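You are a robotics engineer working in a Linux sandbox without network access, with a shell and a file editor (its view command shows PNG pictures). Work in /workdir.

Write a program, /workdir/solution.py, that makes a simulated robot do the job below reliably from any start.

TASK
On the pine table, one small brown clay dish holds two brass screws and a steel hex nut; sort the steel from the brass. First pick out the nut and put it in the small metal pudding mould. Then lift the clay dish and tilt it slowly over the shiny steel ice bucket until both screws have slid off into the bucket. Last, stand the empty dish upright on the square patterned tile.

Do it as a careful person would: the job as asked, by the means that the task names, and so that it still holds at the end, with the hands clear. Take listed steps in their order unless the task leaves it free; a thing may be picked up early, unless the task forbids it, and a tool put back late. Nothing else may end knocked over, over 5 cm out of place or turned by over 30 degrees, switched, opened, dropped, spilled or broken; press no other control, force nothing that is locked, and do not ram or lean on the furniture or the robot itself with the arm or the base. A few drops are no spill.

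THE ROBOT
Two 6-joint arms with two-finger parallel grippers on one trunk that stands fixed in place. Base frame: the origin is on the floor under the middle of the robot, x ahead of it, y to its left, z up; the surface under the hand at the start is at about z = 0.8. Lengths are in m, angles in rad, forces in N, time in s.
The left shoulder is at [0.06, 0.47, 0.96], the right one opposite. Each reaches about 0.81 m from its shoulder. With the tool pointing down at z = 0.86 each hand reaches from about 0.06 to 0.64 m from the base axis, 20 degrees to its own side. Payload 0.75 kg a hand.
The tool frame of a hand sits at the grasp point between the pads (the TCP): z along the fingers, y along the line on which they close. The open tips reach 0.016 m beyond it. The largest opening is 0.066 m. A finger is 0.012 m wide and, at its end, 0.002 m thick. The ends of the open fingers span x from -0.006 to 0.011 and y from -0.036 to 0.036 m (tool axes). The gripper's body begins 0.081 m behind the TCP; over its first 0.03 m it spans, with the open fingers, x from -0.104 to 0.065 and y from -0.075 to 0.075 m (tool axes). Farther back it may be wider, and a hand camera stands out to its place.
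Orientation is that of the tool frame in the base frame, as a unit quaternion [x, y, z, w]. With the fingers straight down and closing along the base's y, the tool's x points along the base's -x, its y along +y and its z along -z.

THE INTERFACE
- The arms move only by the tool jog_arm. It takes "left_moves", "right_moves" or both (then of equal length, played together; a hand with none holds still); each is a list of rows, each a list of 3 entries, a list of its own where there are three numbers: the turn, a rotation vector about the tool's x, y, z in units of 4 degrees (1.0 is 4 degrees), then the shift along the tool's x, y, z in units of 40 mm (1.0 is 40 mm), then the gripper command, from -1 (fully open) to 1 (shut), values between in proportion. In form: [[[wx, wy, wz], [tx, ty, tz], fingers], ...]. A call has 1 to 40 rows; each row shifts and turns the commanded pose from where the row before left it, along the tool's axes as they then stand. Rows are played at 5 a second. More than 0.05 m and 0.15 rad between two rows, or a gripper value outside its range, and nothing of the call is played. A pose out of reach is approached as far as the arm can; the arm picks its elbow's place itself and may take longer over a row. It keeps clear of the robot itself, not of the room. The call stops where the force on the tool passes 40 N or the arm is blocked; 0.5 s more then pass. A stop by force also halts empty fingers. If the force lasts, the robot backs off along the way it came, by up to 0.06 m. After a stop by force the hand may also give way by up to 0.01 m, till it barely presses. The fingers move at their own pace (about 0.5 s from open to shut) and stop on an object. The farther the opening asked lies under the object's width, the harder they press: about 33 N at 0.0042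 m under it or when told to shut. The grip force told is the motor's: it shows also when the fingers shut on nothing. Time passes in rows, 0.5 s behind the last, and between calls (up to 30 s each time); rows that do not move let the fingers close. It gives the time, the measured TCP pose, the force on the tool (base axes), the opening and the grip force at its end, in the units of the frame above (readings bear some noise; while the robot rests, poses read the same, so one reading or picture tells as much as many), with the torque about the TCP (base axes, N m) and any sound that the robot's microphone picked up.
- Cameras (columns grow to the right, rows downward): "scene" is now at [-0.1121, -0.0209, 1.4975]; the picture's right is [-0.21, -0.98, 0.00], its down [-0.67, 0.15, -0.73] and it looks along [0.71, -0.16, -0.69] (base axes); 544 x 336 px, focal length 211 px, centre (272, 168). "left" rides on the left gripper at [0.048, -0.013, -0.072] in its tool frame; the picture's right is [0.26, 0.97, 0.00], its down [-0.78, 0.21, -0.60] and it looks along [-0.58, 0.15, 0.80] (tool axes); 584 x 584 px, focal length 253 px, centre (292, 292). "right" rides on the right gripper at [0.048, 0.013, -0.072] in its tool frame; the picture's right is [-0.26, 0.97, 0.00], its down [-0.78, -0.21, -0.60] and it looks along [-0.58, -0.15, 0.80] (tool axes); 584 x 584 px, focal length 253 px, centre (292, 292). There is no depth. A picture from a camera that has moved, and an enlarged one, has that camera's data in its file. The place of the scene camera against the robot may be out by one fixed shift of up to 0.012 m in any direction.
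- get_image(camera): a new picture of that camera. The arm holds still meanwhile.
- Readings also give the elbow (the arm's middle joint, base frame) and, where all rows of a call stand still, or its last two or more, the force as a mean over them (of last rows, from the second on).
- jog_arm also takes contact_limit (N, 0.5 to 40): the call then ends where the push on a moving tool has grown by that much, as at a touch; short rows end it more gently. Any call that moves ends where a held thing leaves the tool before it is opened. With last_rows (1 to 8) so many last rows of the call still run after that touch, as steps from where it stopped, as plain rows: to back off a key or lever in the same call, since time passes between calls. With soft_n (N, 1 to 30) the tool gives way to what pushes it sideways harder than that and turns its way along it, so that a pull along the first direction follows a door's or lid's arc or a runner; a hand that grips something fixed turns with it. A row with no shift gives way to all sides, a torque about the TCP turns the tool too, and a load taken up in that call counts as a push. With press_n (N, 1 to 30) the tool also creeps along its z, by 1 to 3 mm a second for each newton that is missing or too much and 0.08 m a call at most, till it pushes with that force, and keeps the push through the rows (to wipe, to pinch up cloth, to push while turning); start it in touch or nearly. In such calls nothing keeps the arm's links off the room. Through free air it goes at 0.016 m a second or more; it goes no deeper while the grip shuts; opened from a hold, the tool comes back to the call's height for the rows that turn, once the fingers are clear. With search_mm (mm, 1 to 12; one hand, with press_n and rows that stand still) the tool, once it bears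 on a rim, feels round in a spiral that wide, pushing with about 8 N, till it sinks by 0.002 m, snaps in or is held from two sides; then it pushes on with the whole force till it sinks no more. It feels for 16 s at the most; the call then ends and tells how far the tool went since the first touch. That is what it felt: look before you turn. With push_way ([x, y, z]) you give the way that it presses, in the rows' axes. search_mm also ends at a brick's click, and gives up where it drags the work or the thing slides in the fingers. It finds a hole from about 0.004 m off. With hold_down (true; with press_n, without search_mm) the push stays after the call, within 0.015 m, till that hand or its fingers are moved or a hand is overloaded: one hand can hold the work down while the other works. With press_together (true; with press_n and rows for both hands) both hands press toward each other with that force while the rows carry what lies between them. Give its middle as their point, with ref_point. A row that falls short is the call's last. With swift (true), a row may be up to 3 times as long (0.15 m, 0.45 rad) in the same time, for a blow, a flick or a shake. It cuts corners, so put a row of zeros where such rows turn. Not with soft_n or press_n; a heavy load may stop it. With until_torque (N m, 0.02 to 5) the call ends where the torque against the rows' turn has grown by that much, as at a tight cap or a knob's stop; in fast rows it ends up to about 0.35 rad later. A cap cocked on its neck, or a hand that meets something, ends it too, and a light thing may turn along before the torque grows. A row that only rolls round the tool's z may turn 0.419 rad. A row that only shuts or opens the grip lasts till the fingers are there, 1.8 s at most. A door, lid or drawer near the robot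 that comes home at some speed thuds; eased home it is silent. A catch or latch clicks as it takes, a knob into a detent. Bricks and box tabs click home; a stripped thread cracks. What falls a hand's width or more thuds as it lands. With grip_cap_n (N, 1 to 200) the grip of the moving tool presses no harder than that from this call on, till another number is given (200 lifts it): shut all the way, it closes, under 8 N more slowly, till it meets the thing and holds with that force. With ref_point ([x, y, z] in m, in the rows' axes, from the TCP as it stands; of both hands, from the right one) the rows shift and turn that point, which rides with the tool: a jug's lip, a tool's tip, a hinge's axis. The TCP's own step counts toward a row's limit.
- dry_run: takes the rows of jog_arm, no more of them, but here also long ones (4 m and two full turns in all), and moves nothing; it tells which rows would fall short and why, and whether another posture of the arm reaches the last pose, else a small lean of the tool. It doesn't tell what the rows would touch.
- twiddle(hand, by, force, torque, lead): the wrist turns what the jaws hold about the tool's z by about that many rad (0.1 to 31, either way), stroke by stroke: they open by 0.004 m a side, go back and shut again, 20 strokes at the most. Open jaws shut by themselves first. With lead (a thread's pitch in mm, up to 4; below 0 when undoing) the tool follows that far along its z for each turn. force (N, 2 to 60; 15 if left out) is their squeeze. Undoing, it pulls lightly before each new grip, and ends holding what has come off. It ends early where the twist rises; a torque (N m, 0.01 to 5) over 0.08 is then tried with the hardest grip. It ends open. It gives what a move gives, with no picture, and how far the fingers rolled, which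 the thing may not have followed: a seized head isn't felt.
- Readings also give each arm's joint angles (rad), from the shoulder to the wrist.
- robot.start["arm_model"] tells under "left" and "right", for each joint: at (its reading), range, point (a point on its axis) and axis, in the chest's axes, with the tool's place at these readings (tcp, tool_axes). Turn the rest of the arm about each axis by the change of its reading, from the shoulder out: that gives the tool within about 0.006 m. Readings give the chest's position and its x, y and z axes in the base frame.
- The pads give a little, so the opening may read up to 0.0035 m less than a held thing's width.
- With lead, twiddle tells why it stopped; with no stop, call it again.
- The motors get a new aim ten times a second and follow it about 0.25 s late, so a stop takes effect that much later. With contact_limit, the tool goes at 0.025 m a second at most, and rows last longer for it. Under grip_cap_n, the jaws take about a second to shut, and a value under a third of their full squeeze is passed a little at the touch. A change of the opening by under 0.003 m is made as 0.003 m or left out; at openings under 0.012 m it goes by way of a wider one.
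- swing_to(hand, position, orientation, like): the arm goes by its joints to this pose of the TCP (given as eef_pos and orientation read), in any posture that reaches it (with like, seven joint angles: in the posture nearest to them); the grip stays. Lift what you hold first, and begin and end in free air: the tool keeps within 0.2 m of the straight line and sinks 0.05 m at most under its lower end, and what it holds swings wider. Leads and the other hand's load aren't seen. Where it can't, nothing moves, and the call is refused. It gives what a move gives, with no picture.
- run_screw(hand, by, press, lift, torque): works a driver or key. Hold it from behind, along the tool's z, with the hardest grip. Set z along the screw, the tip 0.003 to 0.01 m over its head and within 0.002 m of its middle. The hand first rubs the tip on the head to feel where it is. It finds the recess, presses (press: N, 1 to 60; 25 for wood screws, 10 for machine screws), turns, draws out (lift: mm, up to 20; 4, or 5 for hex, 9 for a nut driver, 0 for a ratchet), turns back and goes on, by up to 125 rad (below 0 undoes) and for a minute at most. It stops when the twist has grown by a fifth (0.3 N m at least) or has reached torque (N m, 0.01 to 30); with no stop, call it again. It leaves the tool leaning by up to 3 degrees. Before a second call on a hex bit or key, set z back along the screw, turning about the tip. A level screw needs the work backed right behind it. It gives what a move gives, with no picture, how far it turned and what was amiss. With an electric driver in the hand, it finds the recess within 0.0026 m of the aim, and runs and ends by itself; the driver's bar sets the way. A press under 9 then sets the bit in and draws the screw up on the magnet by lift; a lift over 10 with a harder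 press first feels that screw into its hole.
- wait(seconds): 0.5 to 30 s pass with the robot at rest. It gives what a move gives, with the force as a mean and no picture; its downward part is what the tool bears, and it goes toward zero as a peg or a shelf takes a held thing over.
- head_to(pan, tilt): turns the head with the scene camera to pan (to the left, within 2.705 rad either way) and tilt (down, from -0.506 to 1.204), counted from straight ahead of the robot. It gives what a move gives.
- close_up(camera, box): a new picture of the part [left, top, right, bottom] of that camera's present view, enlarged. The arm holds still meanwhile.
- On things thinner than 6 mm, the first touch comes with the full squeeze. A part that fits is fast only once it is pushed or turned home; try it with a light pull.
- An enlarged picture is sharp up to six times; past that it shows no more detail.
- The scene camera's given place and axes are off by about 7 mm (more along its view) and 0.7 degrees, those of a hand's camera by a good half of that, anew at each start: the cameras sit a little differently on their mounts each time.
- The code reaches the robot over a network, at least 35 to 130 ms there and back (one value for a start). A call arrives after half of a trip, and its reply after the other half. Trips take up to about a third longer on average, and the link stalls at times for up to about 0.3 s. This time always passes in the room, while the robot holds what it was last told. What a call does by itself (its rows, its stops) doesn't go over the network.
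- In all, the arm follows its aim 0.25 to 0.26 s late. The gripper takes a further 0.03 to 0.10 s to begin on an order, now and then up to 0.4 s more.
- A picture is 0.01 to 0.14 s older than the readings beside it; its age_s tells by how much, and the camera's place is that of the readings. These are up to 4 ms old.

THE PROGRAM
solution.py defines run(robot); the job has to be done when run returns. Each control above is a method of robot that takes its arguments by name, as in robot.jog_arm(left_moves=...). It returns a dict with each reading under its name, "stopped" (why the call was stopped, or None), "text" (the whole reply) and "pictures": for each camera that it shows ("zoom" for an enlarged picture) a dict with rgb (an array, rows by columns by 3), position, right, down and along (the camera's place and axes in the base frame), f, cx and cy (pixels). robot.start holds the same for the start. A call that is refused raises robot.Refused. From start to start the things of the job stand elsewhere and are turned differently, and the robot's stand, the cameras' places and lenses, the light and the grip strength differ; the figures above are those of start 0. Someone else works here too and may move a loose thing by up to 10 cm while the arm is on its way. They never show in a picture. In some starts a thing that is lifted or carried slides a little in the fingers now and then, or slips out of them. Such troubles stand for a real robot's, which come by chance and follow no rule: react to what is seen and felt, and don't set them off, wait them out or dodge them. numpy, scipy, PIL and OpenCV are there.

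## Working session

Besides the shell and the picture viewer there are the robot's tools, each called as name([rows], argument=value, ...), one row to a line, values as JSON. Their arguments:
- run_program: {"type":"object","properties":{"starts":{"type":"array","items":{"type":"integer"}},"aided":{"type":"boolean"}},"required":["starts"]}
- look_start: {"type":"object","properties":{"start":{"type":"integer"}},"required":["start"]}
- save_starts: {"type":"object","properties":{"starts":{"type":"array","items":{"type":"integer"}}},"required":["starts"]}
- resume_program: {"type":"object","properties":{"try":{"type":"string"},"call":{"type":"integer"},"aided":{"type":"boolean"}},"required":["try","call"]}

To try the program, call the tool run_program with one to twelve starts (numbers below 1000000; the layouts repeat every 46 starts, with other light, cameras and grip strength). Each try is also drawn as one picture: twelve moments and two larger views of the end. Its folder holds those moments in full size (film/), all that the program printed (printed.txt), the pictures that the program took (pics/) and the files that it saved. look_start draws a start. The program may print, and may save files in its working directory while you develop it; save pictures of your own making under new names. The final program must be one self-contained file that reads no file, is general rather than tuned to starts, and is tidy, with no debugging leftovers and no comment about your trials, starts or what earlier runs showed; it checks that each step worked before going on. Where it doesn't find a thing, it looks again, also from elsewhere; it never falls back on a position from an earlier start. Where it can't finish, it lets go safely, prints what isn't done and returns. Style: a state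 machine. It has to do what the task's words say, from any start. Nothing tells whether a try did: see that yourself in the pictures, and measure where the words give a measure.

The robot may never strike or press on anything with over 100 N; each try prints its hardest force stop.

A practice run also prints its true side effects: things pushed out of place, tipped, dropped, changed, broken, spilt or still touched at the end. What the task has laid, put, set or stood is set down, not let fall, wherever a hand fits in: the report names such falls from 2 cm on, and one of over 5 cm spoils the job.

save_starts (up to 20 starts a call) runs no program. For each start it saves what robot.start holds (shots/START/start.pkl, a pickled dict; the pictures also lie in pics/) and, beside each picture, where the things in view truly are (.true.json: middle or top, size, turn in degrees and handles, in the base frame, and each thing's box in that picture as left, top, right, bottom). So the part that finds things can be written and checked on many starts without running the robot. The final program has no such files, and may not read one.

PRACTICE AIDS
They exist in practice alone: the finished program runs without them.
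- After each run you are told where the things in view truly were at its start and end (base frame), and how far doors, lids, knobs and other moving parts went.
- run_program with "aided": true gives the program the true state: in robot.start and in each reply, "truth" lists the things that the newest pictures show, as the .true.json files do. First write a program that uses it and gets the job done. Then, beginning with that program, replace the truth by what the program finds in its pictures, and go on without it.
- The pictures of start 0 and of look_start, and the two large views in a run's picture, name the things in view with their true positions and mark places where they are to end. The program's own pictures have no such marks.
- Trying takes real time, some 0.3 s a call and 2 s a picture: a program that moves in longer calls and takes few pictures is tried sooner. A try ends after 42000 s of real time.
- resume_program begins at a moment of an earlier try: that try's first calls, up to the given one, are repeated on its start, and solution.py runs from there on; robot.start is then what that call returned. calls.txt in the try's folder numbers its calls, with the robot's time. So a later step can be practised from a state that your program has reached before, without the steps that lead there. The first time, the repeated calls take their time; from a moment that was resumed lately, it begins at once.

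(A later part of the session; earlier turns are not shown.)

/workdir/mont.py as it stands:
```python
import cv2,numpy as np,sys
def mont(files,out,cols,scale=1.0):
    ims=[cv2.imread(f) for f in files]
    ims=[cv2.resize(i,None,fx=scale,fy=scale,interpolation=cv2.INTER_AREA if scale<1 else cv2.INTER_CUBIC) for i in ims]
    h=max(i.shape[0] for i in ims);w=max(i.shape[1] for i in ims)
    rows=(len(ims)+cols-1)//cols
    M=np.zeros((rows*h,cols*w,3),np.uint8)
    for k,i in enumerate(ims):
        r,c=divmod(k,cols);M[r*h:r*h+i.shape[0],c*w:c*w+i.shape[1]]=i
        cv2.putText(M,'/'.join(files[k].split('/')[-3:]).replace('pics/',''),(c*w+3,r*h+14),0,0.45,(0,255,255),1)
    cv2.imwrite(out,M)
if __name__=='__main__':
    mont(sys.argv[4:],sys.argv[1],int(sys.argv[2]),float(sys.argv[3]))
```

View /workdir/v/a.png

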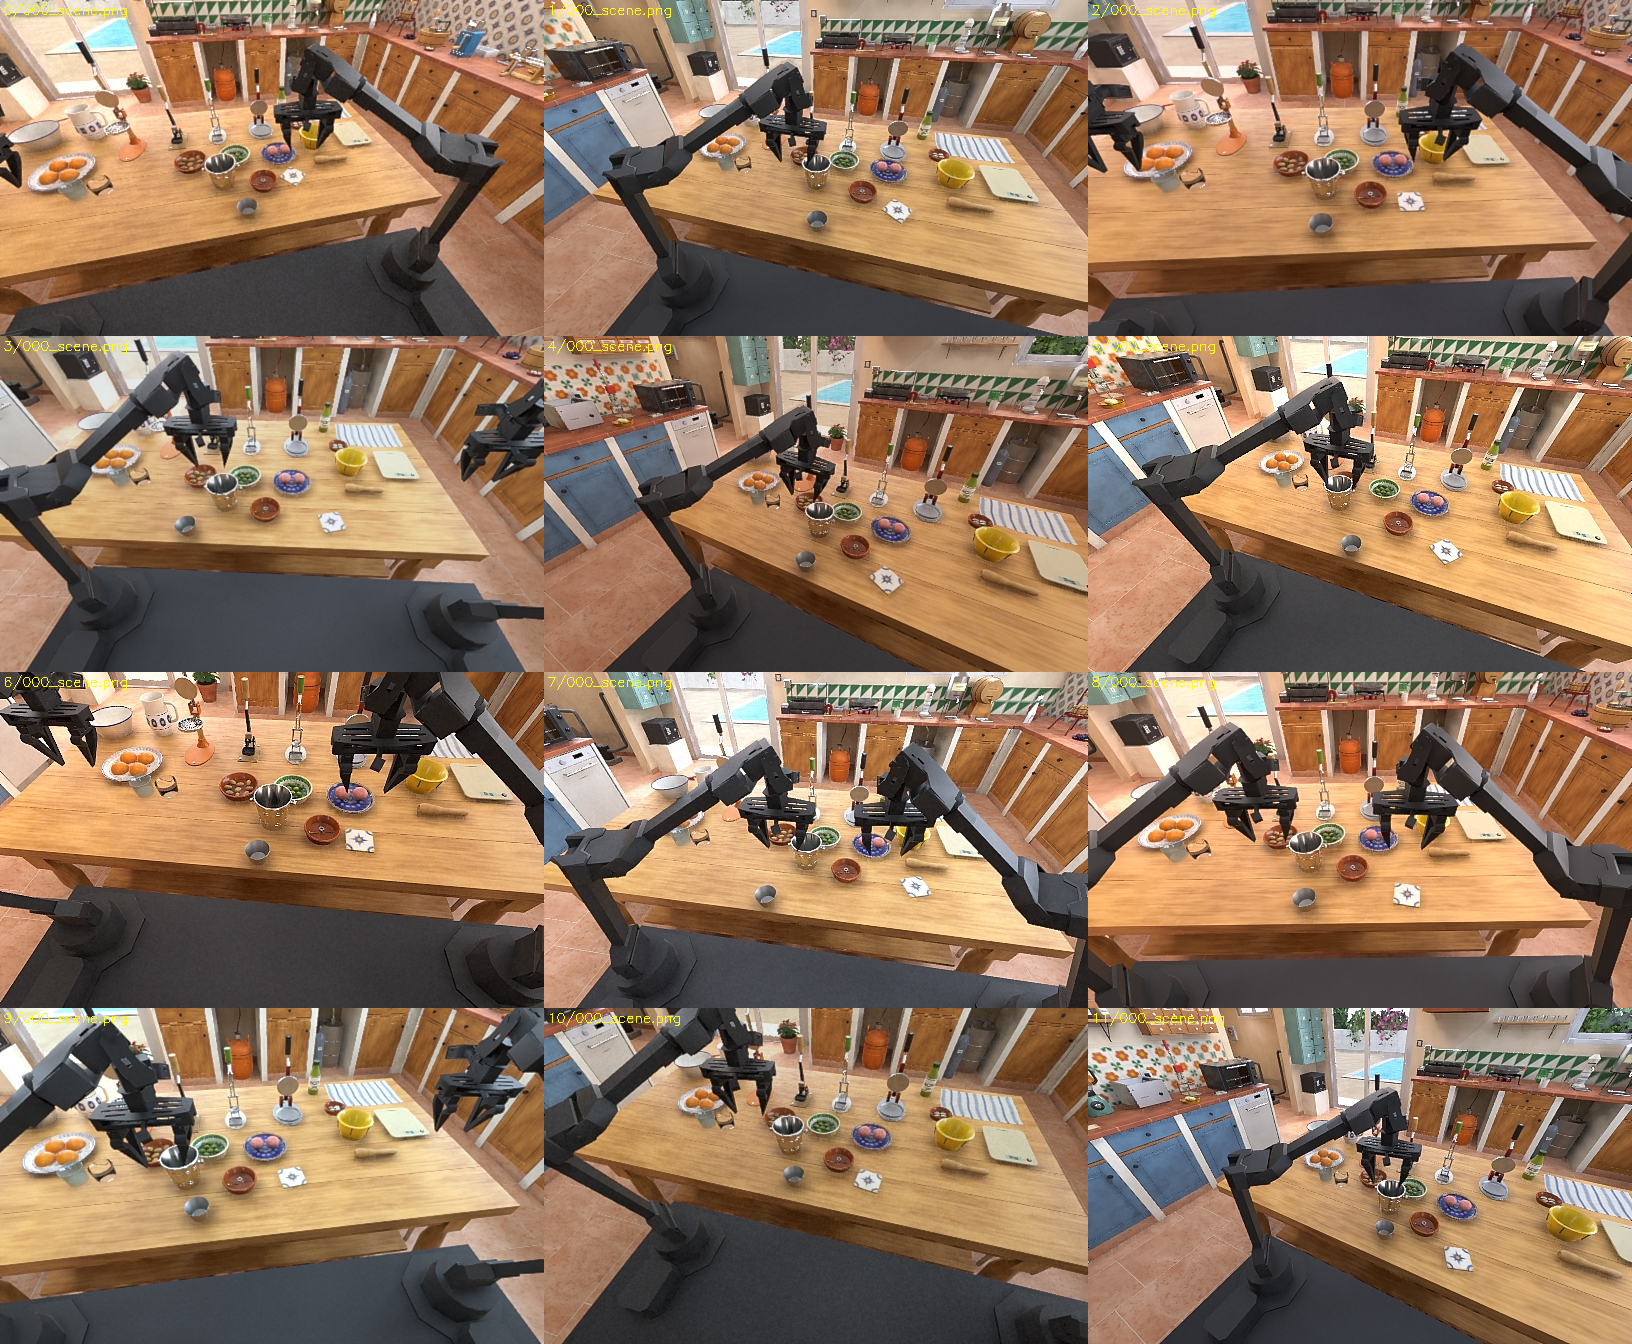

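save_starts(starts=[20,21,22,23,24,25,26,27,28,29,30,31,32,33,34,35,36,37,38,39])

```text
shots/20: start.pkl, pics/000_scene.true.json, pics/000_right.true.json, pics/000_left.true.json
shots/21: start.pkl, pics/000_scene.true.json, pics/000_right.true.json, pics/000_left.true.json
shots/22: start.pkl, pics/000_scene.true.json, pics/000_right.true.json, pics/000_left.true.json
shots/23: start.pkl, pics/000_scene.true.json, pics/000_right.true.json, pics/000_left.true.json
shots/24: start.pkl, pics/000_scene.true.json, pics/000_right.true.json, pics/000_left.true.json
shots/25: start.pkl, pics/000_scene.true.json, pics/000_right.true.json, pics/000_left.true.json
shots/26: start.pkl, pics/000_scene.true.json, pics/000_right.true.json, pics/000_left.true.json
shots/27: start.pkl, pics/000_scene.true.json, pics/000_right.true.json, pics/000_left.true.json
shots/28: start.pkl, pics/000_scene.true.json, pics/000_right.true.json, pics/000_left.true.json
shots/29: start.pkl, pics/000_scene.true.json, pics/000_right.true.json, pics/000_left.true.json
shots/30: start.pkl, pics/000_scene.true.json, pics/000_right.true.json, pics/000_left.true.json
shots/31: start.pkl, pics/000_scene.true.json, pics/000_right.true.json, pics/000_left.true.json
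shots/32: start.pkl, pics/000_scene.true.json, pics/000_right.true.json, pics/000_left.true.json
shots/33: start.pkl, pics/000_scene.true.json, pics/000_right.true.json, pics/000_left.true.json
shots/34: start.pkl, pics/000_scene.true.json, pics/000_right.true.json, pics/000_left.true.json
shots/35: start.pkl, pics/000_scene.true.json, pics/000_right.true.json, pics/000_left.true.json
shots/36: start.pkl, pics/000_scene.true.json, pics/000_right.true.json, pics/000_left.true.json
shots/37: start.pkl, pics/000_scene.true.json, pics/000_right.true.json, pics/000_left.true.json
shots/38: start.pkl, pics/000_scene.true.json, pics/000_right.true.json, pics/000_left.true.json
shots/39: start.pkl, pics/000_scene.true.json, pics/000_right.true.json, pics/000_left.true.json
```

save_starts(starts=[40,41,42,43,44,45])

```text
shots/40: start.pkl, pics/000_scene.true.json, pics/000_right.true.json, pics/000_left.true.json
shots/41: start.pkl, pics/000_scene.true.json, pics/000_right.true.json, pics/000_left.true.json
shots/42: start.pkl, pics/000_scene.true.json, pics/000_right.true.json, pics/000_left.true.json
shots/43: start.pkl, pics/000_scene.true.json, pics/000_right.true.json, pics/000_left.true.json
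shots/44: start.pkl, pics/000_scene.true.json, pics/000_right.true.json, pics/000_left.true.json
shots/45: start.pkl, pics/000_scene.true.json, pics/000_right.true.json, pics/000_left.true.json
```

```bash
cd /workdir; cat > tab2.py <<'E'
import json,pickle,sys,glob,numpy as np
for s in sorted(int(x.split('/')[1]) for x in glob.glob('shots/*')):
    d=pickle.load(open(f'shots/{s}/start.pkl','rb'))
    T={}
    for c in ['scene','left','right']:
        for t in json.load(open(f'shots/{s}/pics/000_{c}.true.json'))['things']: T[t['name']]=t
    f=lambda n: '%s(%.3f,%.3f,%4d)'%(n.split()[-1],*T[n]['centre'][:2],T[n]['yaw']) if n in T else '-'
    print(s,'Ly %.2f Ry %.2f'%(d['left_eef_pos'][1],d['right_eef_pos'][1]),*[f(n) for n in ['small clay dish','flan mould','ice bucket','tile coaster']], T['small clay dish']['size'],T['ice bucket']['size'][2],T['small clay dish']['foot_top_z'][0], len(T))
E
python3 tab2.py
```

```text
0 Ly 0.47 Ry -0.19 dish(0.520,-0.122,  90) mould(0.381,-0.036,  66) bucket(0.560,0.048,  90) coaster(0.537,-0.261,  41) [0.12, 0.12, 0.033] 0.118 0.8 6
1 Ly 0.20 Ry -0.47 dish(0.576,0.010,  90) mould(0.370,0.162, 179) bucket(0.604,0.222,  -2) coaster(0.517,-0.137,  55) [0.12, 0.12, 0.033] 0.118 0.8 4
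2 Ly 0.47 Ry -0.18 dish(0.520,-0.077,  90) mould(0.380,0.095, -55) bucket(0.560,0.093,  90) coaster(0.492,-0.223, -91) [0.12, 0.12, 0.033] 0.118 0.8 6
3 Ly 0.18 Ry -0.47 dish(0.459,0.060,  90) mould(0.352,0.351,-121) bucket(0.499,0.230,  90) coaster(0.418,-0.206,-166) [0.12, 0.12, 0.033] 0.118 0.8 6
4 Ly 0.29 Ry -0.47 dish(0.520,0.172,  90) mould(0.351,0.313,   2) bucket(0.556,0.354, -99) coaster(0.430,0.021,  62) [0.12, 0.12, 0.033] 0.118 0.8 5
5 Ly 0.22 Ry -0.47 dish(0.520,0.086,  90) mould(0.340,0.225,-163) bucket(0.567,0.370,  88) coaster(0.455,-0.113, -45) [0.12, 0.12, 0.033] 0.118 0.8 6
6 Ly 0.47 Ry -0.12 dish(0.466,-0.090,  90) mould(0.342,0.111,-113) bucket(0.506,0.080,  90) coaster(0.444,-0.215, 177) [0.12, 0.12, 0.033] 0.118 0.8 6
7 Ly 0.14 Ry -0.11 dish(0.520,-0.037,  90) mould(0.342,0.244, -40) bucket(0.560,0.133,  90) coaster(0.486,-0.309, 108) [0.12, 0.12, 0.033] 0.118 0.8 6
8 Ly 0.19 Ry -0.10 dish(0.520,0.023,  90) mould(0.369,0.179, -41) bucket(0.560,0.193,  90) coaster(0.404,-0.169,  78) [0.12, 0.12, 0.033] 0.118 0.8 6
9 Ly 0.13 Ry -0.47 dish(0.520,0.016,  90) mould(0.400,0.151, -81) bucket(0.559,0.204,  82) coaster(0.524,-0.172,   7) [0.12, 0.12, 0.033] 0.118 0.8 6
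10 Ly 0.30 Ry -0.47 dish(0.520,0.104,  90) mould(0.385,0.245,-110) bucket(0.556,0.319, -82) coaster(0.455,-0.023, -99) [0.12, 0.12, 0.033] 0.118 0.8 4
11 Ly 0.20 Ry -0.47 dish(0.520,0.088,  90) mould(0.406,0.221, 177) bucket(0.560,0.258,  90) coaster(0.428,-0.061,-162) [0.12, 0.12, 0.033] 0.118 0.8 6
12 Ly 0.13 Ry -0.10 dish(0.483,0.010,  90) mould(0.367,0.209,  84) bucket(0.523,0.180,  90) coaster(0.391,-0.185, -15) [0.12, 0.12, 0.033] 0.118 0.8 6
13 Ly 0.13 Ry -0.10 dish(0.570,-0.017,  90) mould(0.449,0.003, -93) bucket(0.610,0.153,  90) coaster(0.459,-0.197, 172) [0.12, 0.12, 0.033] 0.118 0.8 6
14 Ly 0.47 Ry -0.22 dish(0.444,-0.090,  90) mould(0.369,0.045,-173) bucket(0.484,0.080,  90) coaster(0.398,-0.297, 127) [0.12, 0.12, 0.033] 0.118 0.8 6
15 Ly 0.47 Ry -0.19 dish(0.520,-0.078,  90) mould(0.371,0.120,-116) bucket(0.560,0.092,  90) coaster(0.487,-0.260,-105) [0.12, 0.12, 0.033] 0.118 0.8 6
16 Ly 0.47 Ry -0.14 dish(0.520,-0.057,  90) mould(0.392,0.243,  79) bucket(0.560,0.113,  90) coaster(0.544,-0.234,-142) [0.12, 0.12, 0.033] 0.118 0.8 6
17 Ly 0.12 Ry -0.13 dish(0.520,-0.020,  90) mould(0.388,0.147, 133) bucket(0.560,0.150,  90) coaster(0.503,-0.294,  94) [0.12, 0.12, 0.033] 0.118 0.8 6
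18 Ly 0.14 Ry -0.47 dish(0.520,0.041,  90) mould(0.354,0.134,-108) bucket(0.560,0.211,  90) coaster(0.378,-0.099,  76) [0.12, 0.12, 0.033] 0.118 0.8 6
19 Ly 0.20 Ry -0.10 dish(0.520,0.011,  90) mould(0.419,0.242,  50) bucket(0.560,0.181,  90) coaster(0.420,-0.164, -60) [0.12, 0.12, 0.033] 0.118 0.8 6
20 Ly 0.47 Ry -0.12 dish(0.432,-0.040,  90) mould(0.346,0.098, -43) bucket(0.472,0.130,  90) coaster(0.427,-0.198,  59) [0.12, 0.12, 0.033] 0.118 0.8 6
21 Ly 0.20 Ry -0.47 dish(0.520,0.068,  90) mould(0.386,0.143, -95) bucket(0.560,0.238,  90) coaster(0.493,-0.119, -72) [0.12, 0.12, 0.033] 0.118 0.8 4
22 Ly 0.29 Ry -0.47 dish(0.570,0.136,  90) mould(0.434,0.293,   4) bucket(0.610,0.306,  90) coaster(0.540,-0.044,-118) [0.12, 0.12, 0.033] 0.118 0.8 4
23 Ly 0.47 Ry -0.23 dish(0.520,-0.157,  90) mould(0.370,0.023, -71) bucket(0.565,0.041,  87) coaster(0.520,-0.415,  45) [0.12, 0.12, 0.033] 0.118 0.8 6
24 Ly 0.13 Ry -0.10 dish(0.447,-0.040,  90) mould(0.339,0.096,-118) bucket(0.487,0.130,  90) coaster(0.382,-0.199, -64) [0.12, 0.12, 0.033] 0.118 0.8 6
25 Ly 0.18 Ry -0.47 dish(0.520,0.018,  90) mould(0.425,0.156, 151) bucket(0.560,0.188,  90) coaster(0.422,-0.157,-150) [0.12, 0.12, 0.033] 0.118 0.8 4
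26 Ly 0.30 Ry -0.47 dish(0.570,0.150,  90) mould(0.390,0.261,  55) bucket(0.611,0.305,  84) coaster(0.578,-0.027,  52) [0.12, 0.12, 0.033] 0.118 0.8 6
27 Ly 0.47 Ry -0.21 dish(0.570,-0.126,  90) mould(0.488,0.119, -56) bucket(0.610,0.044,  90) coaster(0.435,-0.285,  69) [0.12, 0.12, 0.033] 0.118 0.8 6
28 Ly 0.19 Ry -0.10 dish(0.520,0.020,  90) mould(0.340,0.215, 170) bucket(0.560,0.190,  90) coaster(0.535,-0.141,-125) [0.12, 0.12, 0.033] 0.118 0.8 6
29 Ly 0.11 Ry -0.10 dish(0.520,-0.074,  90) mould(0.363,0.077,-170) bucket(0.560,0.207,  97) coaster(0.394,-0.234,-114) [0.12, 0.12, 0.033] 0.118 0.8 6
30 Ly 0.47 Ry -0.14 dish(0.570,-0.060,  90) mould(0.390,0.063, 178) bucket(0.610,0.110,  90) coaster(0.550,-0.215,  56) [0.12, 0.12, 0.033] 0.118 0.8 6
31 Ly 0.19 Ry -0.47 dish(0.520,0.056,  90) mould(0.394,0.250, -81) bucket(0.560,0.226,  90) coaster(0.445,-0.144,-120) [0.12, 0.12, 0.033] 0.118 0.8 6
32 Ly 0.13 Ry -0.10 dish(0.570,0.003,  90) mould(0.460,0.214, -88) bucket(0.616,0.212,  90) coaster(0.572,-0.277, -86) [0.12, 0.12, 0.033] 0.118 0.8 6
33 Ly 0.20 Ry -0.47 dish(0.451,0.060,  90) mould(0.359,0.339,  82) bucket(0.491,0.230,  90) coaster(0.473,-0.106,-138) [0.12, 0.12, 0.033] 0.118 0.8 6
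34 Ly 0.29 Ry -0.47 dish(0.570,0.168,  90) mould(0.396,0.398, 163) bucket(0.610,0.338,  90) coaster(0.477,-0.041,-119) [0.12, 0.12, 0.033] 0.118 0.8 6
35 Ly 0.14 Ry -0.47 dish(0.520,0.038,  90) mould(0.384,0.172,-117) bucket(0.560,0.208,  90) coaster(0.509,-0.172,-169) [0.12, 0.12, 0.033] 0.118 0.8 6
36 Ly 0.47 Ry -0.47 dish(0.570,-0.027,  90) mould(0.438,0.239,  23) bucket(0.610,0.143,  90) coaster(0.531,-0.252, 142) [0.12, 0.12, 0.033] 0.118 0.8 4
37 Ly 0.18 Ry -0.47 dish(0.614,0.060,  90) mould(0.424,0.335,  79) bucket(0.650,0.268, 102) coaster(0.509,-0.083,  87) [0.12, 0.12, 0.033] 0.118 0.8 4
38 Ly 0.20 Ry -0.47 dish(0.520,0.099,  90) mould(0.349,0.195,  91) bucket(0.560,0.269,  90) coaster(0.503,-0.056, 105) [0.12, 0.12, 0.033] 0.118 0.8 5
39 Ly 0.11 Ry -0.47 dish(0.480,0.010,  90) mould(0.344,0.033,  17) bucket(0.520,0.180,  90) coaster(0.501,-0.210, -13) [0.12, 0.12, 0.033] 0.118 0.8 6
40 Ly 0.18 Ry -0.47 dish(0.570,0.069,  90) mould(0.458,0.297,   3) bucket(0.610,0.239,  90) coaster(0.561,-0.115,-118) [0.12, 0.12, 0.033] 0.118 0.8 6
41 Ly 0.14 Ry -0.10 dish(0.578,0.010,  90) mould(0.453,0.310, 176) bucket(0.618,0.180,  90) coaster(0.544,-0.246,-121) [0.12, 0.12, 0.033] 0.118 0.8 6
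42 Ly 0.22 Ry -0.47 dish(0.570,0.121,  90) mould(0.410,0.261, 154) bucket(0.610,0.291,  90) coaster(0.491,-0.090, 176) [0.12, 0.12, 0.033] 0.118 0.8 6
43 Ly 0.10 Ry -0.47 dish(0.520,-0.008,  90) mould(0.390,0.119,  69) bucket(0.555,0.154, 100) coaster(0.439,-0.150,  16) [0.12, 0.12, 0.033] 0.118 0.8 5
44 Ly 0.13 Ry -0.47 dish(0.570,0.089,  90) mould(0.397,0.147, -47) bucket(0.610,0.259,  90) coaster(0.492,-0.107, 121) [0.12, 0.12, 0.033] 0.118 0.8 6
45 Ly 0.12 Ry -0.10 dish(0.520,-0.027,  90) mould(0.347,0.233, -22) bucket(0.560,0.143,  90) coaster(0.516,-0.183,   1) [0.12, 0.12, 0.033] 0.118 0.8 6
```

```bash
cd /workdir; cat > solution.py <<'E'
import numpy as np, pickle
def run(robot):
    print(robot.start.keys())
    print([a for a in dir(robot) if not a.startswith('_')])
    r=robot.head_to(pan=0.0,tilt=0.85)
    print(r['text']); print(r.keys(), r['pictures'].keys())
    r=robot.close_up(camera='scene',box=[200,110,380,230])
    print(r['text']); print({k:{kk:(vv.shape if kk=='rgb' else vv) for kk,vv in v.items()} for k,v in r['pictures'].items()})
    r=robot.close_up(camera='scene',box=[240,120,330,190])
    print({k:{kk:(vv.shape if kk=='rgb' else vv) for kk,vv in v.items()} for k,v in r['pictures'].items()})
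    print(r.get('truth'))
    # move right hand forward and lower
    rows=[[[0,0,0],[-0.5,0.18,0.55],-1]]*10
    r=robot.dry_run(right_moves=rows); print(r['text'])
    r=robot.jog_arm(right_moves=rows)
    print(r['text']); print(r.keys(), r['pictures'].keys())
    r=robot.get_image(camera='right'); print(r['text'])
    r=robot.close_up(camera='right',box=[192,192,392,392])
    print({k:{kk:(vv.shape if kk=='rgb' else vv) for kk,vv in v.items()} for k,v in r['pictures'].items()})
    r=robot.wait(seconds=1); print(r['text'])
    r=robot.jog_arm(right_moves=[[[0,0,0],[0,0,0],1]]*4)
    print(r['text'])
    r=robot.get_image(camera='right')
    r=robot.close_up(camera='scene',box=[220,40,400,220])
E
```

```text
(no output)
```

run_program(starts=[0], aided=true)

```text
start 0: the program ran to its end; ended at 7 s after 11 calls; force stops 0; side effects: none; picture: runs/004_start0/film.png
truly, at the start (base frame, m): hex nut middle [0.531, -0.122, 0.81], turned 93.0 degrees; flan mould middle [0.381, -0.036, 0.824], turned 66.0 degrees; small clay dish middle [0.52, -0.122, 0.817], turned 90.0 degrees; ice bucket middle [0.56, 0.048, 0.859], turned 90.0 degrees; brass screw middle [0.512, -0.099, 0.81], turned 89.0 degrees; brass screw middle [0.519, -0.142, 0.81], turned 96.0 degrees; tile coaster middle [0.537, -0.261, 0.804], turned 41.0 degrees
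truly, at the end (base frame, m): hex nut middle [0.531, -0.122, 0.81], turned 93.0 degrees; flan mould middle [0.381, -0.036, 0.824], turned 66.0 degrees; small clay dish middle [0.52, -0.122, 0.817], turned 90.0 degrees; ice bucket middle [0.56, 0.048, 0.859], turned 90.0 degrees; brass screw middle [0.512, -0.099, 0.81], turned 89.0 degrees; brass screw middle [0.519, -0.142, 0.81], turned 96.0 degrees; tile coaster middle [0.537, -0.261, 0.804], turned 41.0 degrees; mince ball middle [0.705, -0.2, 0.83], turned -79.0 degrees; green olive middle [0.695, -0.038, 0.816], turned -122.0 degrees; blue side plate middle [0.705, -0.232, 0.809], turned -90.0 degrees; mince ball middle [0.705, -0.264, 0.83], turned -102.0 degrees; green olive middle [0.724, -0.025, 0.816], turned 134.0 degrees; green olive dish middle [0.715, -0.012, 0.818], turned -90.0 degrees; green olive middle [0.74, -0.047, 0.816], turned -11.0 degrees; green olive middle [0.75, -0.009, 0.816], turned -73.0 degrees; almond in its shell middle [0.683, 0.166, 0.813], turned -33.0 degrees
0.002, 0.848]
dict_keys(['stopped', 'text', 'clock', 'left_eef_pos', 'left_orientation', 'left_wrist_force', 'left_moment', 'left_finger_gap', 'left_grasp_force', 'left_joint angles', 'left_elbow', 'right_eef_pos', 'right_orientation', 'right_wrist_force', 'right_moment', 'right_finger_gap', 'right_grasp_force', 'right_joint angles', 'right_elbow', "right joints allow a turn about the tool's z of", 'chest position', 'chest axes', 'head pan, tilt', 'truth', 'pictures']) dict_keys([])
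taken
{'zoom': {'position': array([ 0.4489, -0.107 ,  1.0254]), 'right': array([ 0.2564,  0.9666, -0.0049]), 'down': array([ 0.7791, -0.2036,  0.593 ]), 'along': array([ 0.5721, -0.1559, -0.8052]), 'f': 738.5, 'cx': 292.0, 'cy': 292.0, 'age_s': 0.053, 'rgb': (584, 584, 3)}}
clock: 5.5
left_eef_pos: [0.3003, 0.4701, 1.1722]
left_orientation: [0.001, 1.0, 0.0, -0.003]
left_wrist_force: [-2.2, -0.9, -2.8]
left_mean force: [-2.05, -1.32, -3.25]
left_moment: [0.08, -0.34, 0.04]
left_finger_gap: 0.066
left_grasp_force: 0.2
left_joint angles: [0.0, -0.321, 0.0, 1.522, 0.0, 1.948, -0.002]
left_elbow: [0.022, 0.47, 1.2631]
right_eef_pos: [0.4955, -0.1221, 0.953]
right_orientation: [0.001, 1.0, -0.002, -0.003]
right_wrist_force: [-26.4, -19.8, -9.3]
right_mean force: [-26.65, -20.43, -7.72]
right_moment: [0.17, -0.35, -0.04]
right_finger_gap: 0.066
right_grasp_force: 0.0
right_joint angles: [0.674, 0.824, 0.0, 0.637, 0.0, 1.688, 0.674]
right_elbow: [0.264, -0.307, 1.12]
chest position: [-0.0003, 0.0, 0.9599]
chest axes: [[1.0, 0.0, 0.0], [0.0, 1.0, 0.0], [0.0, 0.0, 1.0]]
head pan, tilt: [-0.002, 0.848]
clock: 7.3
left_eef_pos: [0.3003, 0.4701, 1.1722]
left_orientation: [0.001, 1.0, 0.0, -0.003]
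left_wrist_force: [-1.3, -1.0, -3.1]
left_mean force: [-2.15, -1.22, -3.28]
left_moment: [0.06, -0.34, 0.05]
left_finger_gap: 0.066
left_grasp_force: 0.0
left_joint angles: [0.0, -0.321, 0.0, 1.522, 0.0, 1.948, -0.002]
left_elbow: [0.022, 0.47, 1.2631]
right_eef_pos: [0.4959, -0.1223, 0.9525]
right_orientation: [0.001, 1.0, -0.004, -0.002]
right_wrist_force: [-7.7, -6.0, -0.5]
right_mean force: [-10.89, -7.99, -1.54]
right_moment: [0.11, 0.04, 0.01]
right_finger_gap: 0.0
right_grasp_force: 24.0
right_joint angles: [0.674, 0.829, 0.0, 0.628, -0.002, 1.693, 0.674]
right_elbow: [0.2639, -0.3068, 1.1189]
right joints allow a turn about the tool's z of: [2.269, -3.665]
chest position: [-0.0003, 0.0, 0.9599]
chest axes: [[1.0, 0.0, 0.0], [0.0, 1.0, 0.0], [0.0, 0.0, 1.0]]
head pan, tilt: [-0.002, 0.848]
```

```bash
cd /workdir; ls -R runs/004_start0; cat runs/004_start0/calls.txt; cut -c1-900 runs/004_start0/printed.txt | head -120
```

```text
runs/004_start0:
calls.txt
film
film.png
pics
printed.txt
solution.py

runs/004_start0/film:
00_0s.png
01_0s.png
02_0s.png
03_6s.png
04_6s.png
05_6s.png
06_6s.png
07_6s.png
08_6s.png
09_7s.png
10_7s.png
11_7s.png

runs/004_start0/pics:
000_left.json
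000_left.png
000_right.json
000_right.png
000_scene.json
000_scene.png
002_zoom.json
002_zoom.png
003_zoom.json
003_zoom.png
006_right.json
006_right.png
007_zoom.json
007_zoom.png
011_right.json
011_right.png
012_zoom.json
012_zoom.png
1 1.2 s head_to
2 1.2 s close_up
3 1.3 s close_up
4 1.3 s dry_run
5 3.9 s jog_arm
6 3.9 s get_image
7 4.0 s close_up
8 5.5 s wait
9 7.3 s jog_arm
10 7.3 s get_image
11 7.3 s close_up
dict_keys(['stopped', 'text', 'clock', 'left_eef_pos', 'left_orientation', 'left_wrist_force', 'left_moment', 'left_finger_gap', 'left_grasp_force', 'left_joint angles', 'left_elbow', 'right_eef_pos', 'right_orientation', 'right_wrist_force', 'right_moment', 'right_finger_gap', 'right_grasp_force', 'right_joint angles', 'right_elbow', 'chest position', 'chest axes', 'head pan, tilt', 'truth', 'pictures', 'arm_model'])
['Refused', 'start']
clock: 1.2
left_eef_pos: [0.3003, 0.4701, 1.1722]
left_orientation: [0.001, 1.0, 0.0, -0.003]
left_wrist_force: [-1.4, -1.2, -3.5]
left_moment: [0.07, -0.34, 0.05]
left_finger_gap: 0.066
left_grasp_force: 0.1
left_joint angles: [0.0, -0.321, 0.0, 1.522, 0.0, 1.948, -0.002]
left_elbow: [0.022, 0.47, 1.2631]
right_eef_pos: [0.2966, -0.1948, 1.1753]
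right_orientation: [0.0, 1.0, -0.004, -0.003]
right_wrist_force: [3.3, 2.9, 4.7]
right_moment: [-0.18, 0.11, 0.02]
right_finger_gap: 0.066
right_grasp_force: 0.1
right_joint angles: [0.86, 0.108, 0.0, 1.038, 0.0, 2.005, 0.86]
right_elbow: [0.1201, -0.4, 1.2521]
chest position: [-0.0003, 0.0, 0.9599]
chest axes: [[1.0, 0.0, 0.0], [0.0, 1.0, 0.0], [0.0, 0.0, 1.0]]
head pan, tilt: [-0.002, 0.848]
dict_keys(['stopped', 'text', 'clock', 'left_eef_pos', 'left_orientation', 'left_wrist_force', 'left_moment', 'left_finger_gap', 'left_grasp_force', 'left_joint angles', 'left_elbow', 'right_eef_pos', 'right_orientation', 'right_wrist_force', 'right_moment', 'right_finger_gap', 'right_grasp_force', 'right_joint angles', 'right_elbow', 'chest position', 'chest axes', 'head pan, tilt', 'truth', 'pictures']) dict_keys([])
2.80 times; it has an f, cx and cy of its own
{'zoom': {'position': array([-1.1550e-01, -1.0000e-04,  1.4889e+00]), 'right': array([-0.0014, -1.    ,  0.    ]), 'down': array([-0.7503,  0.001 , -0.6611]), 'along': array([ 0.6611, -0.0009, -0.7503]), 'f': 591.5, 'cx': 221.6, 'cy': 162.4, 'age_s': 0.024, 'rgb': (336, 544, 3)}}
{'zoom': {'position': array([-1.1550e-01, -1.0000e-04,  1.4889e+00]), 'right': array([-0.0013, -1.    ,  0.    ]), 'down': array([-0.7503,  0.001 , -0.6611]), 'along': array([ 0.6611, -0.0009, -0.7503]), 'f': 1014.0, 'cx': 209.6, 'cy': 230.4, 'age_s': 0.031, 'rgb': (336, 544, 3)}}
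[{'name': 'hex nut', 'centre': [0.531, -0.122, 0.81], 'size': [0.02, 0.017, 0.008], 'yaw': 93.0, 'tilt': 0, 'foot_top_z': [0.806, 0.814]}, {'name': 'flan mould', 'centre': [0.381, -0.036, 0.824], 'size': [0.076, 0.076, 0.049], 'yaw': 66.0, 'tilt': 0, 'foot_top_z': [0.8, 0.849]}, {'name': 'small clay dish', 'centre': [0.52, -0.122, 0.817], 'size': [0.12, 0.12, 0.033], 'yaw': 90.0, 'tilt': 0, 'foot_top_z': [0.8, 0.833]}, {'name': 'ice bucket', 'centre': [0.56, 0.048, 0.859], 'size': [0.152, 0.114, 0.118], 'yaw': 90.0, 'tilt': 0, 'foot_top_z': [0.8, 0.918]}, {'name': 'brass screw', 'centre': [0.512, -0.099, 0.81], 'size': [0.04, 0.007, 0.008], 'yaw': 89.0, 'tilt': 0, 'foot_top_z': [0.806, 0.814]}, {'name': 'brass screw', 'centre': [0.519, -0.142, 0.81], 'size': [0.04, 0.007, 0.008], 'yaw': 96.0, 'tilt': 0, 'foot_top_z': [0.806, 0.814]}, {'name': 'tile coaster', 'centre': [0.537, -0.261, 0.8
every row is in reach
clock: 3.9
left_eef_pos: [0.3003, 0.4701, 1.1722]
left_orientation: [0.001, 1.0, 0.0, -0.003]
left_wrist_force: [-2.1, -1.9, -3.3]
left_moment: [0.06, -0.34, 0.07]
left_finger_gap: 0.066
left_grasp_force: 0.1
left_joint angles: [0.0, -0.321, 0.0, 1.522, 0.0, 1.948, -0.002]
left_elbow: [0.022, 0.47, 1.2631]
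right_eef_pos: [0.4947, -0.1223, 0.9535]
right_orientation: [0.001, 1.0, -0.003, -0.004]
right_wrist_force: [-26.3, -20.4, -8.0]
right_moment: [0.18, -0.35, -0.06]
right_finger_gap: 0.066
right_grasp_force: 0.0
right_joint angles: [0.674, 0.82, 0.0, 0.642, 0.0, 1.688, 0.675]
right_elbow: [0.2629, -0.3079, 1.1211]
right joints allow a turn about the tool's z of: [2.269, -3.665]
chest position: [-0.0003, 0.0, 0.9599]
chest axes: [[1.0, 0.0, 0.0], [0.0, 1.0, 0.0], [0.0, 0.0, 1.0]]
head pan, tilt: [-0.002, 0.848]
dict_keys(['stopped', 'text', 'clock', 'left_eef_pos', 'left_orientation', 'left_wrist_force', 'left_moment', 'left_finger_gap', 'left_grasp_force', 'left_joint angles', 'left_elbow', 'right_eef_pos', 'right_orientation', 'right_wrist_force', 'right_moment', 'right_finger_gap', 'right_grasp_force', 'right_joint angles', 'right_elbow', "right joints allow a turn about the tool's z of", 'chest position', 'chest axes', 'head pan, tilt', 'truth', 'pictures']) dict_keys([])
taken
{'zoom': {'position': array([ 0.4489, -0.107 ,  1.0254]), 'right': array([ 0.2564,  0.9666, -0.0049]), 'down': array([ 0.7791, -0.2036,  0.593 ]), 'along': array([ 0.5721, -0.1559, -0.8052]), 'f': 738.5, 'cx': 292.0, 'cy': 292.0, 'age_s': 0.053, 'rgb': (584, 584, 3)}}
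clock: 5.5
left_eef_pos: [0.3003, 0.4701, 1.1722]
left_orientation: [0.001, 1.0, 0.0, -0.003]
left_wrist_force: [-2.2, -0.9, -2.8]
left_mean force: [-2.05, -1.32, -3.25]
left_moment: [0.08, -0.34, 0.04]
left_finger_gap: 0.066
left_grasp_force: 0.2
left_joint angles: [0.0, -0.321, 0.0, 1.522, 0.0, 1.948, -0.002]
left_elbow: [0.022, 0.47, 1.2631]
right_eef_pos: [0.4955, -0.1221, 0.953]
right_orientation: [0.001, 1.0, -0.002, -0.003]
right_wrist_force: [-26.4, -19.8, -9.3]
right_mean force: [-26.65, -20.43, -7.72]
right_moment: [0.17, -0.35, -0.04]
right_finger_gap: 0.066
right_grasp_force: 0.0
right_joint angles: [0.674, 0.824, 0.0, 0.637, 0.0, 1.688, 0.674]
right_elbow: [0.264, -0.307, 1.12]
chest position: [-0.0003, 0.0, 0.9599]
chest axes: [[1.0, 0.0, 0.0], [0.0, 1.0, 0.0], [0.0, 0.0, 1.0]]
head pan, tilt: [-0.002, 0.848]
clock: 7.3
left_eef_pos: [0.3003, 0.4701, 1.1722]
left_orientation: [0.001, 1.0, 0.0, -0.003]
left_wrist_force: [-1.3, -1.0, -3.1]
left_mean force: [-2.15, -1.22, -3.28]
left_moment: [0.06, -0.34, 0.05]
left_finger_gap: 0.066
left_grasp_force: 0.0
left_joint angles: [0.0, -0.321, 0.0, 1.522, 0.0, 1.948, -0.002]
left_elbow: [0.022, 0.47, 1.2631]
right_eef_pos: [0.4959, -0.1223, 0.9525]
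right_orientation: [0.001, 1.0, -0.004, -0.002]
right_wrist_force: [-7.7, -6.0, -0.5]
right_mean force: [-10.89, -7.99, -1.54]
right_moment: [0.11, 0.04, 0.01]
right_finger_gap: 0.0
right_grasp_force: 24.0
right_joint angles: [0.674, 0.829, 0.0, 0.628, -0.002, 1.693, 0.674]
right_elbow: [0.2639, -0.3068, 1.1189]
right joints allow a turn about the tool's z of: [2.269, -3.665]
chest position: [-0.0003, 0.0, 0.9599]
chest axes: [[1.0, 0.0, 0.0], [0.0, 1.0, 0.0], [0.0, 0.0, 1.0]]
head pan, tilt: [-0.002, 0.848]
```

View /workdir/runs/004_start0/film.png

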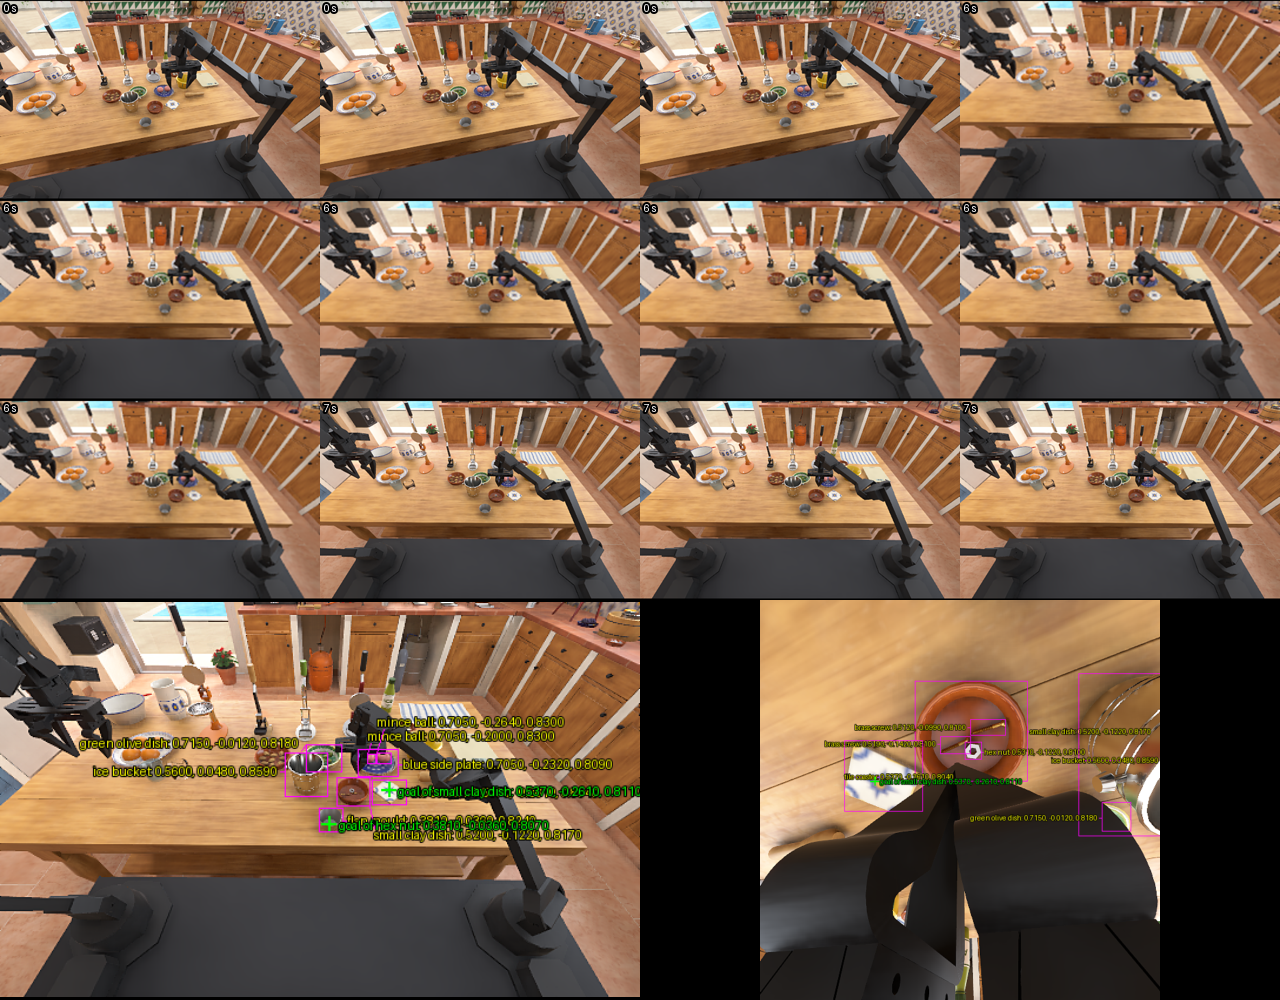

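```bash
cd /workdir; P=runs/004_start0/pics; python3 mont.py v/a.png 3 1 $P/002_zoom.png $P/003_zoom.png $P/012_zoom.png $P/006_right.png $P/007_zoom.png $P/011_right.png
```

```text
(no output)
```

View /workdir/v/a.png

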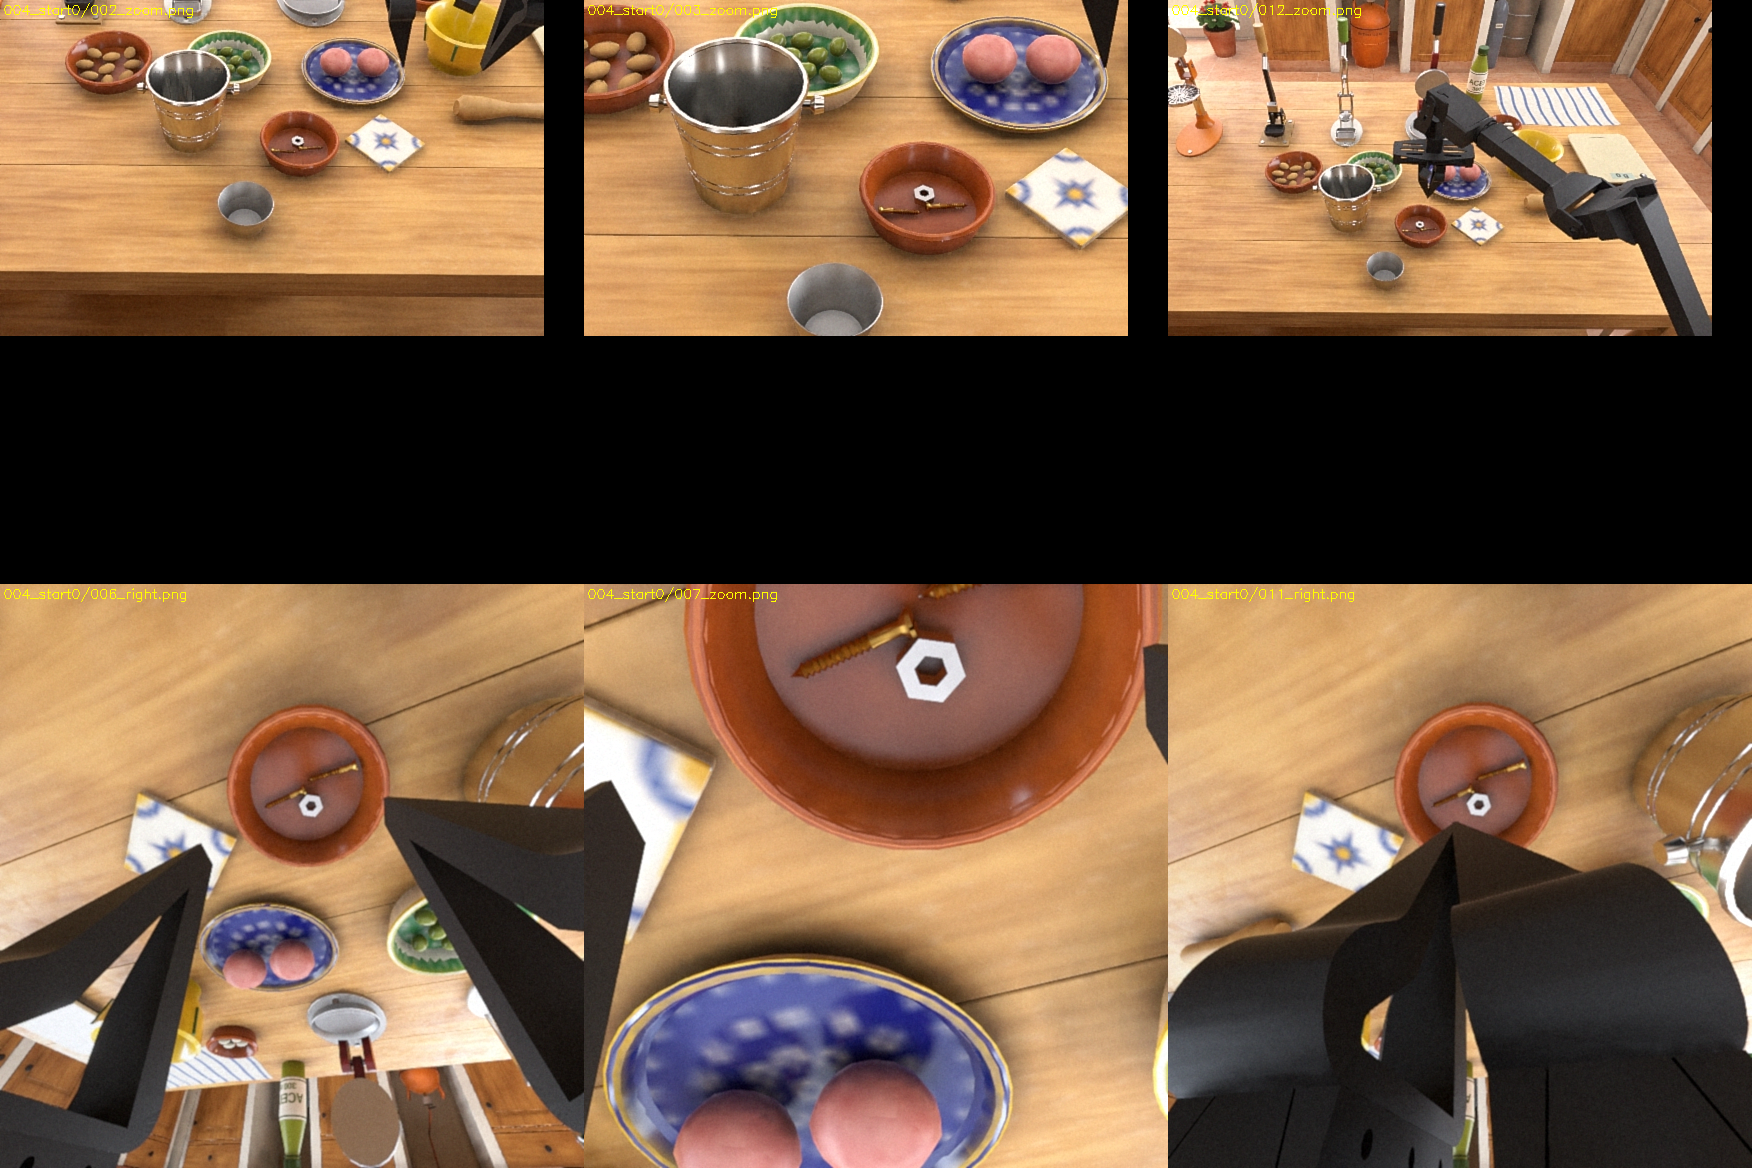

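```bash
cd /workdir; python3 mont.py v/a.png 4 0.75 $(for i in 1 2 3 4 5 7; do echo shots/$i/pics/000_left.png shots/$i/pics/000_right.png; done)
```

```text
(no output)
```

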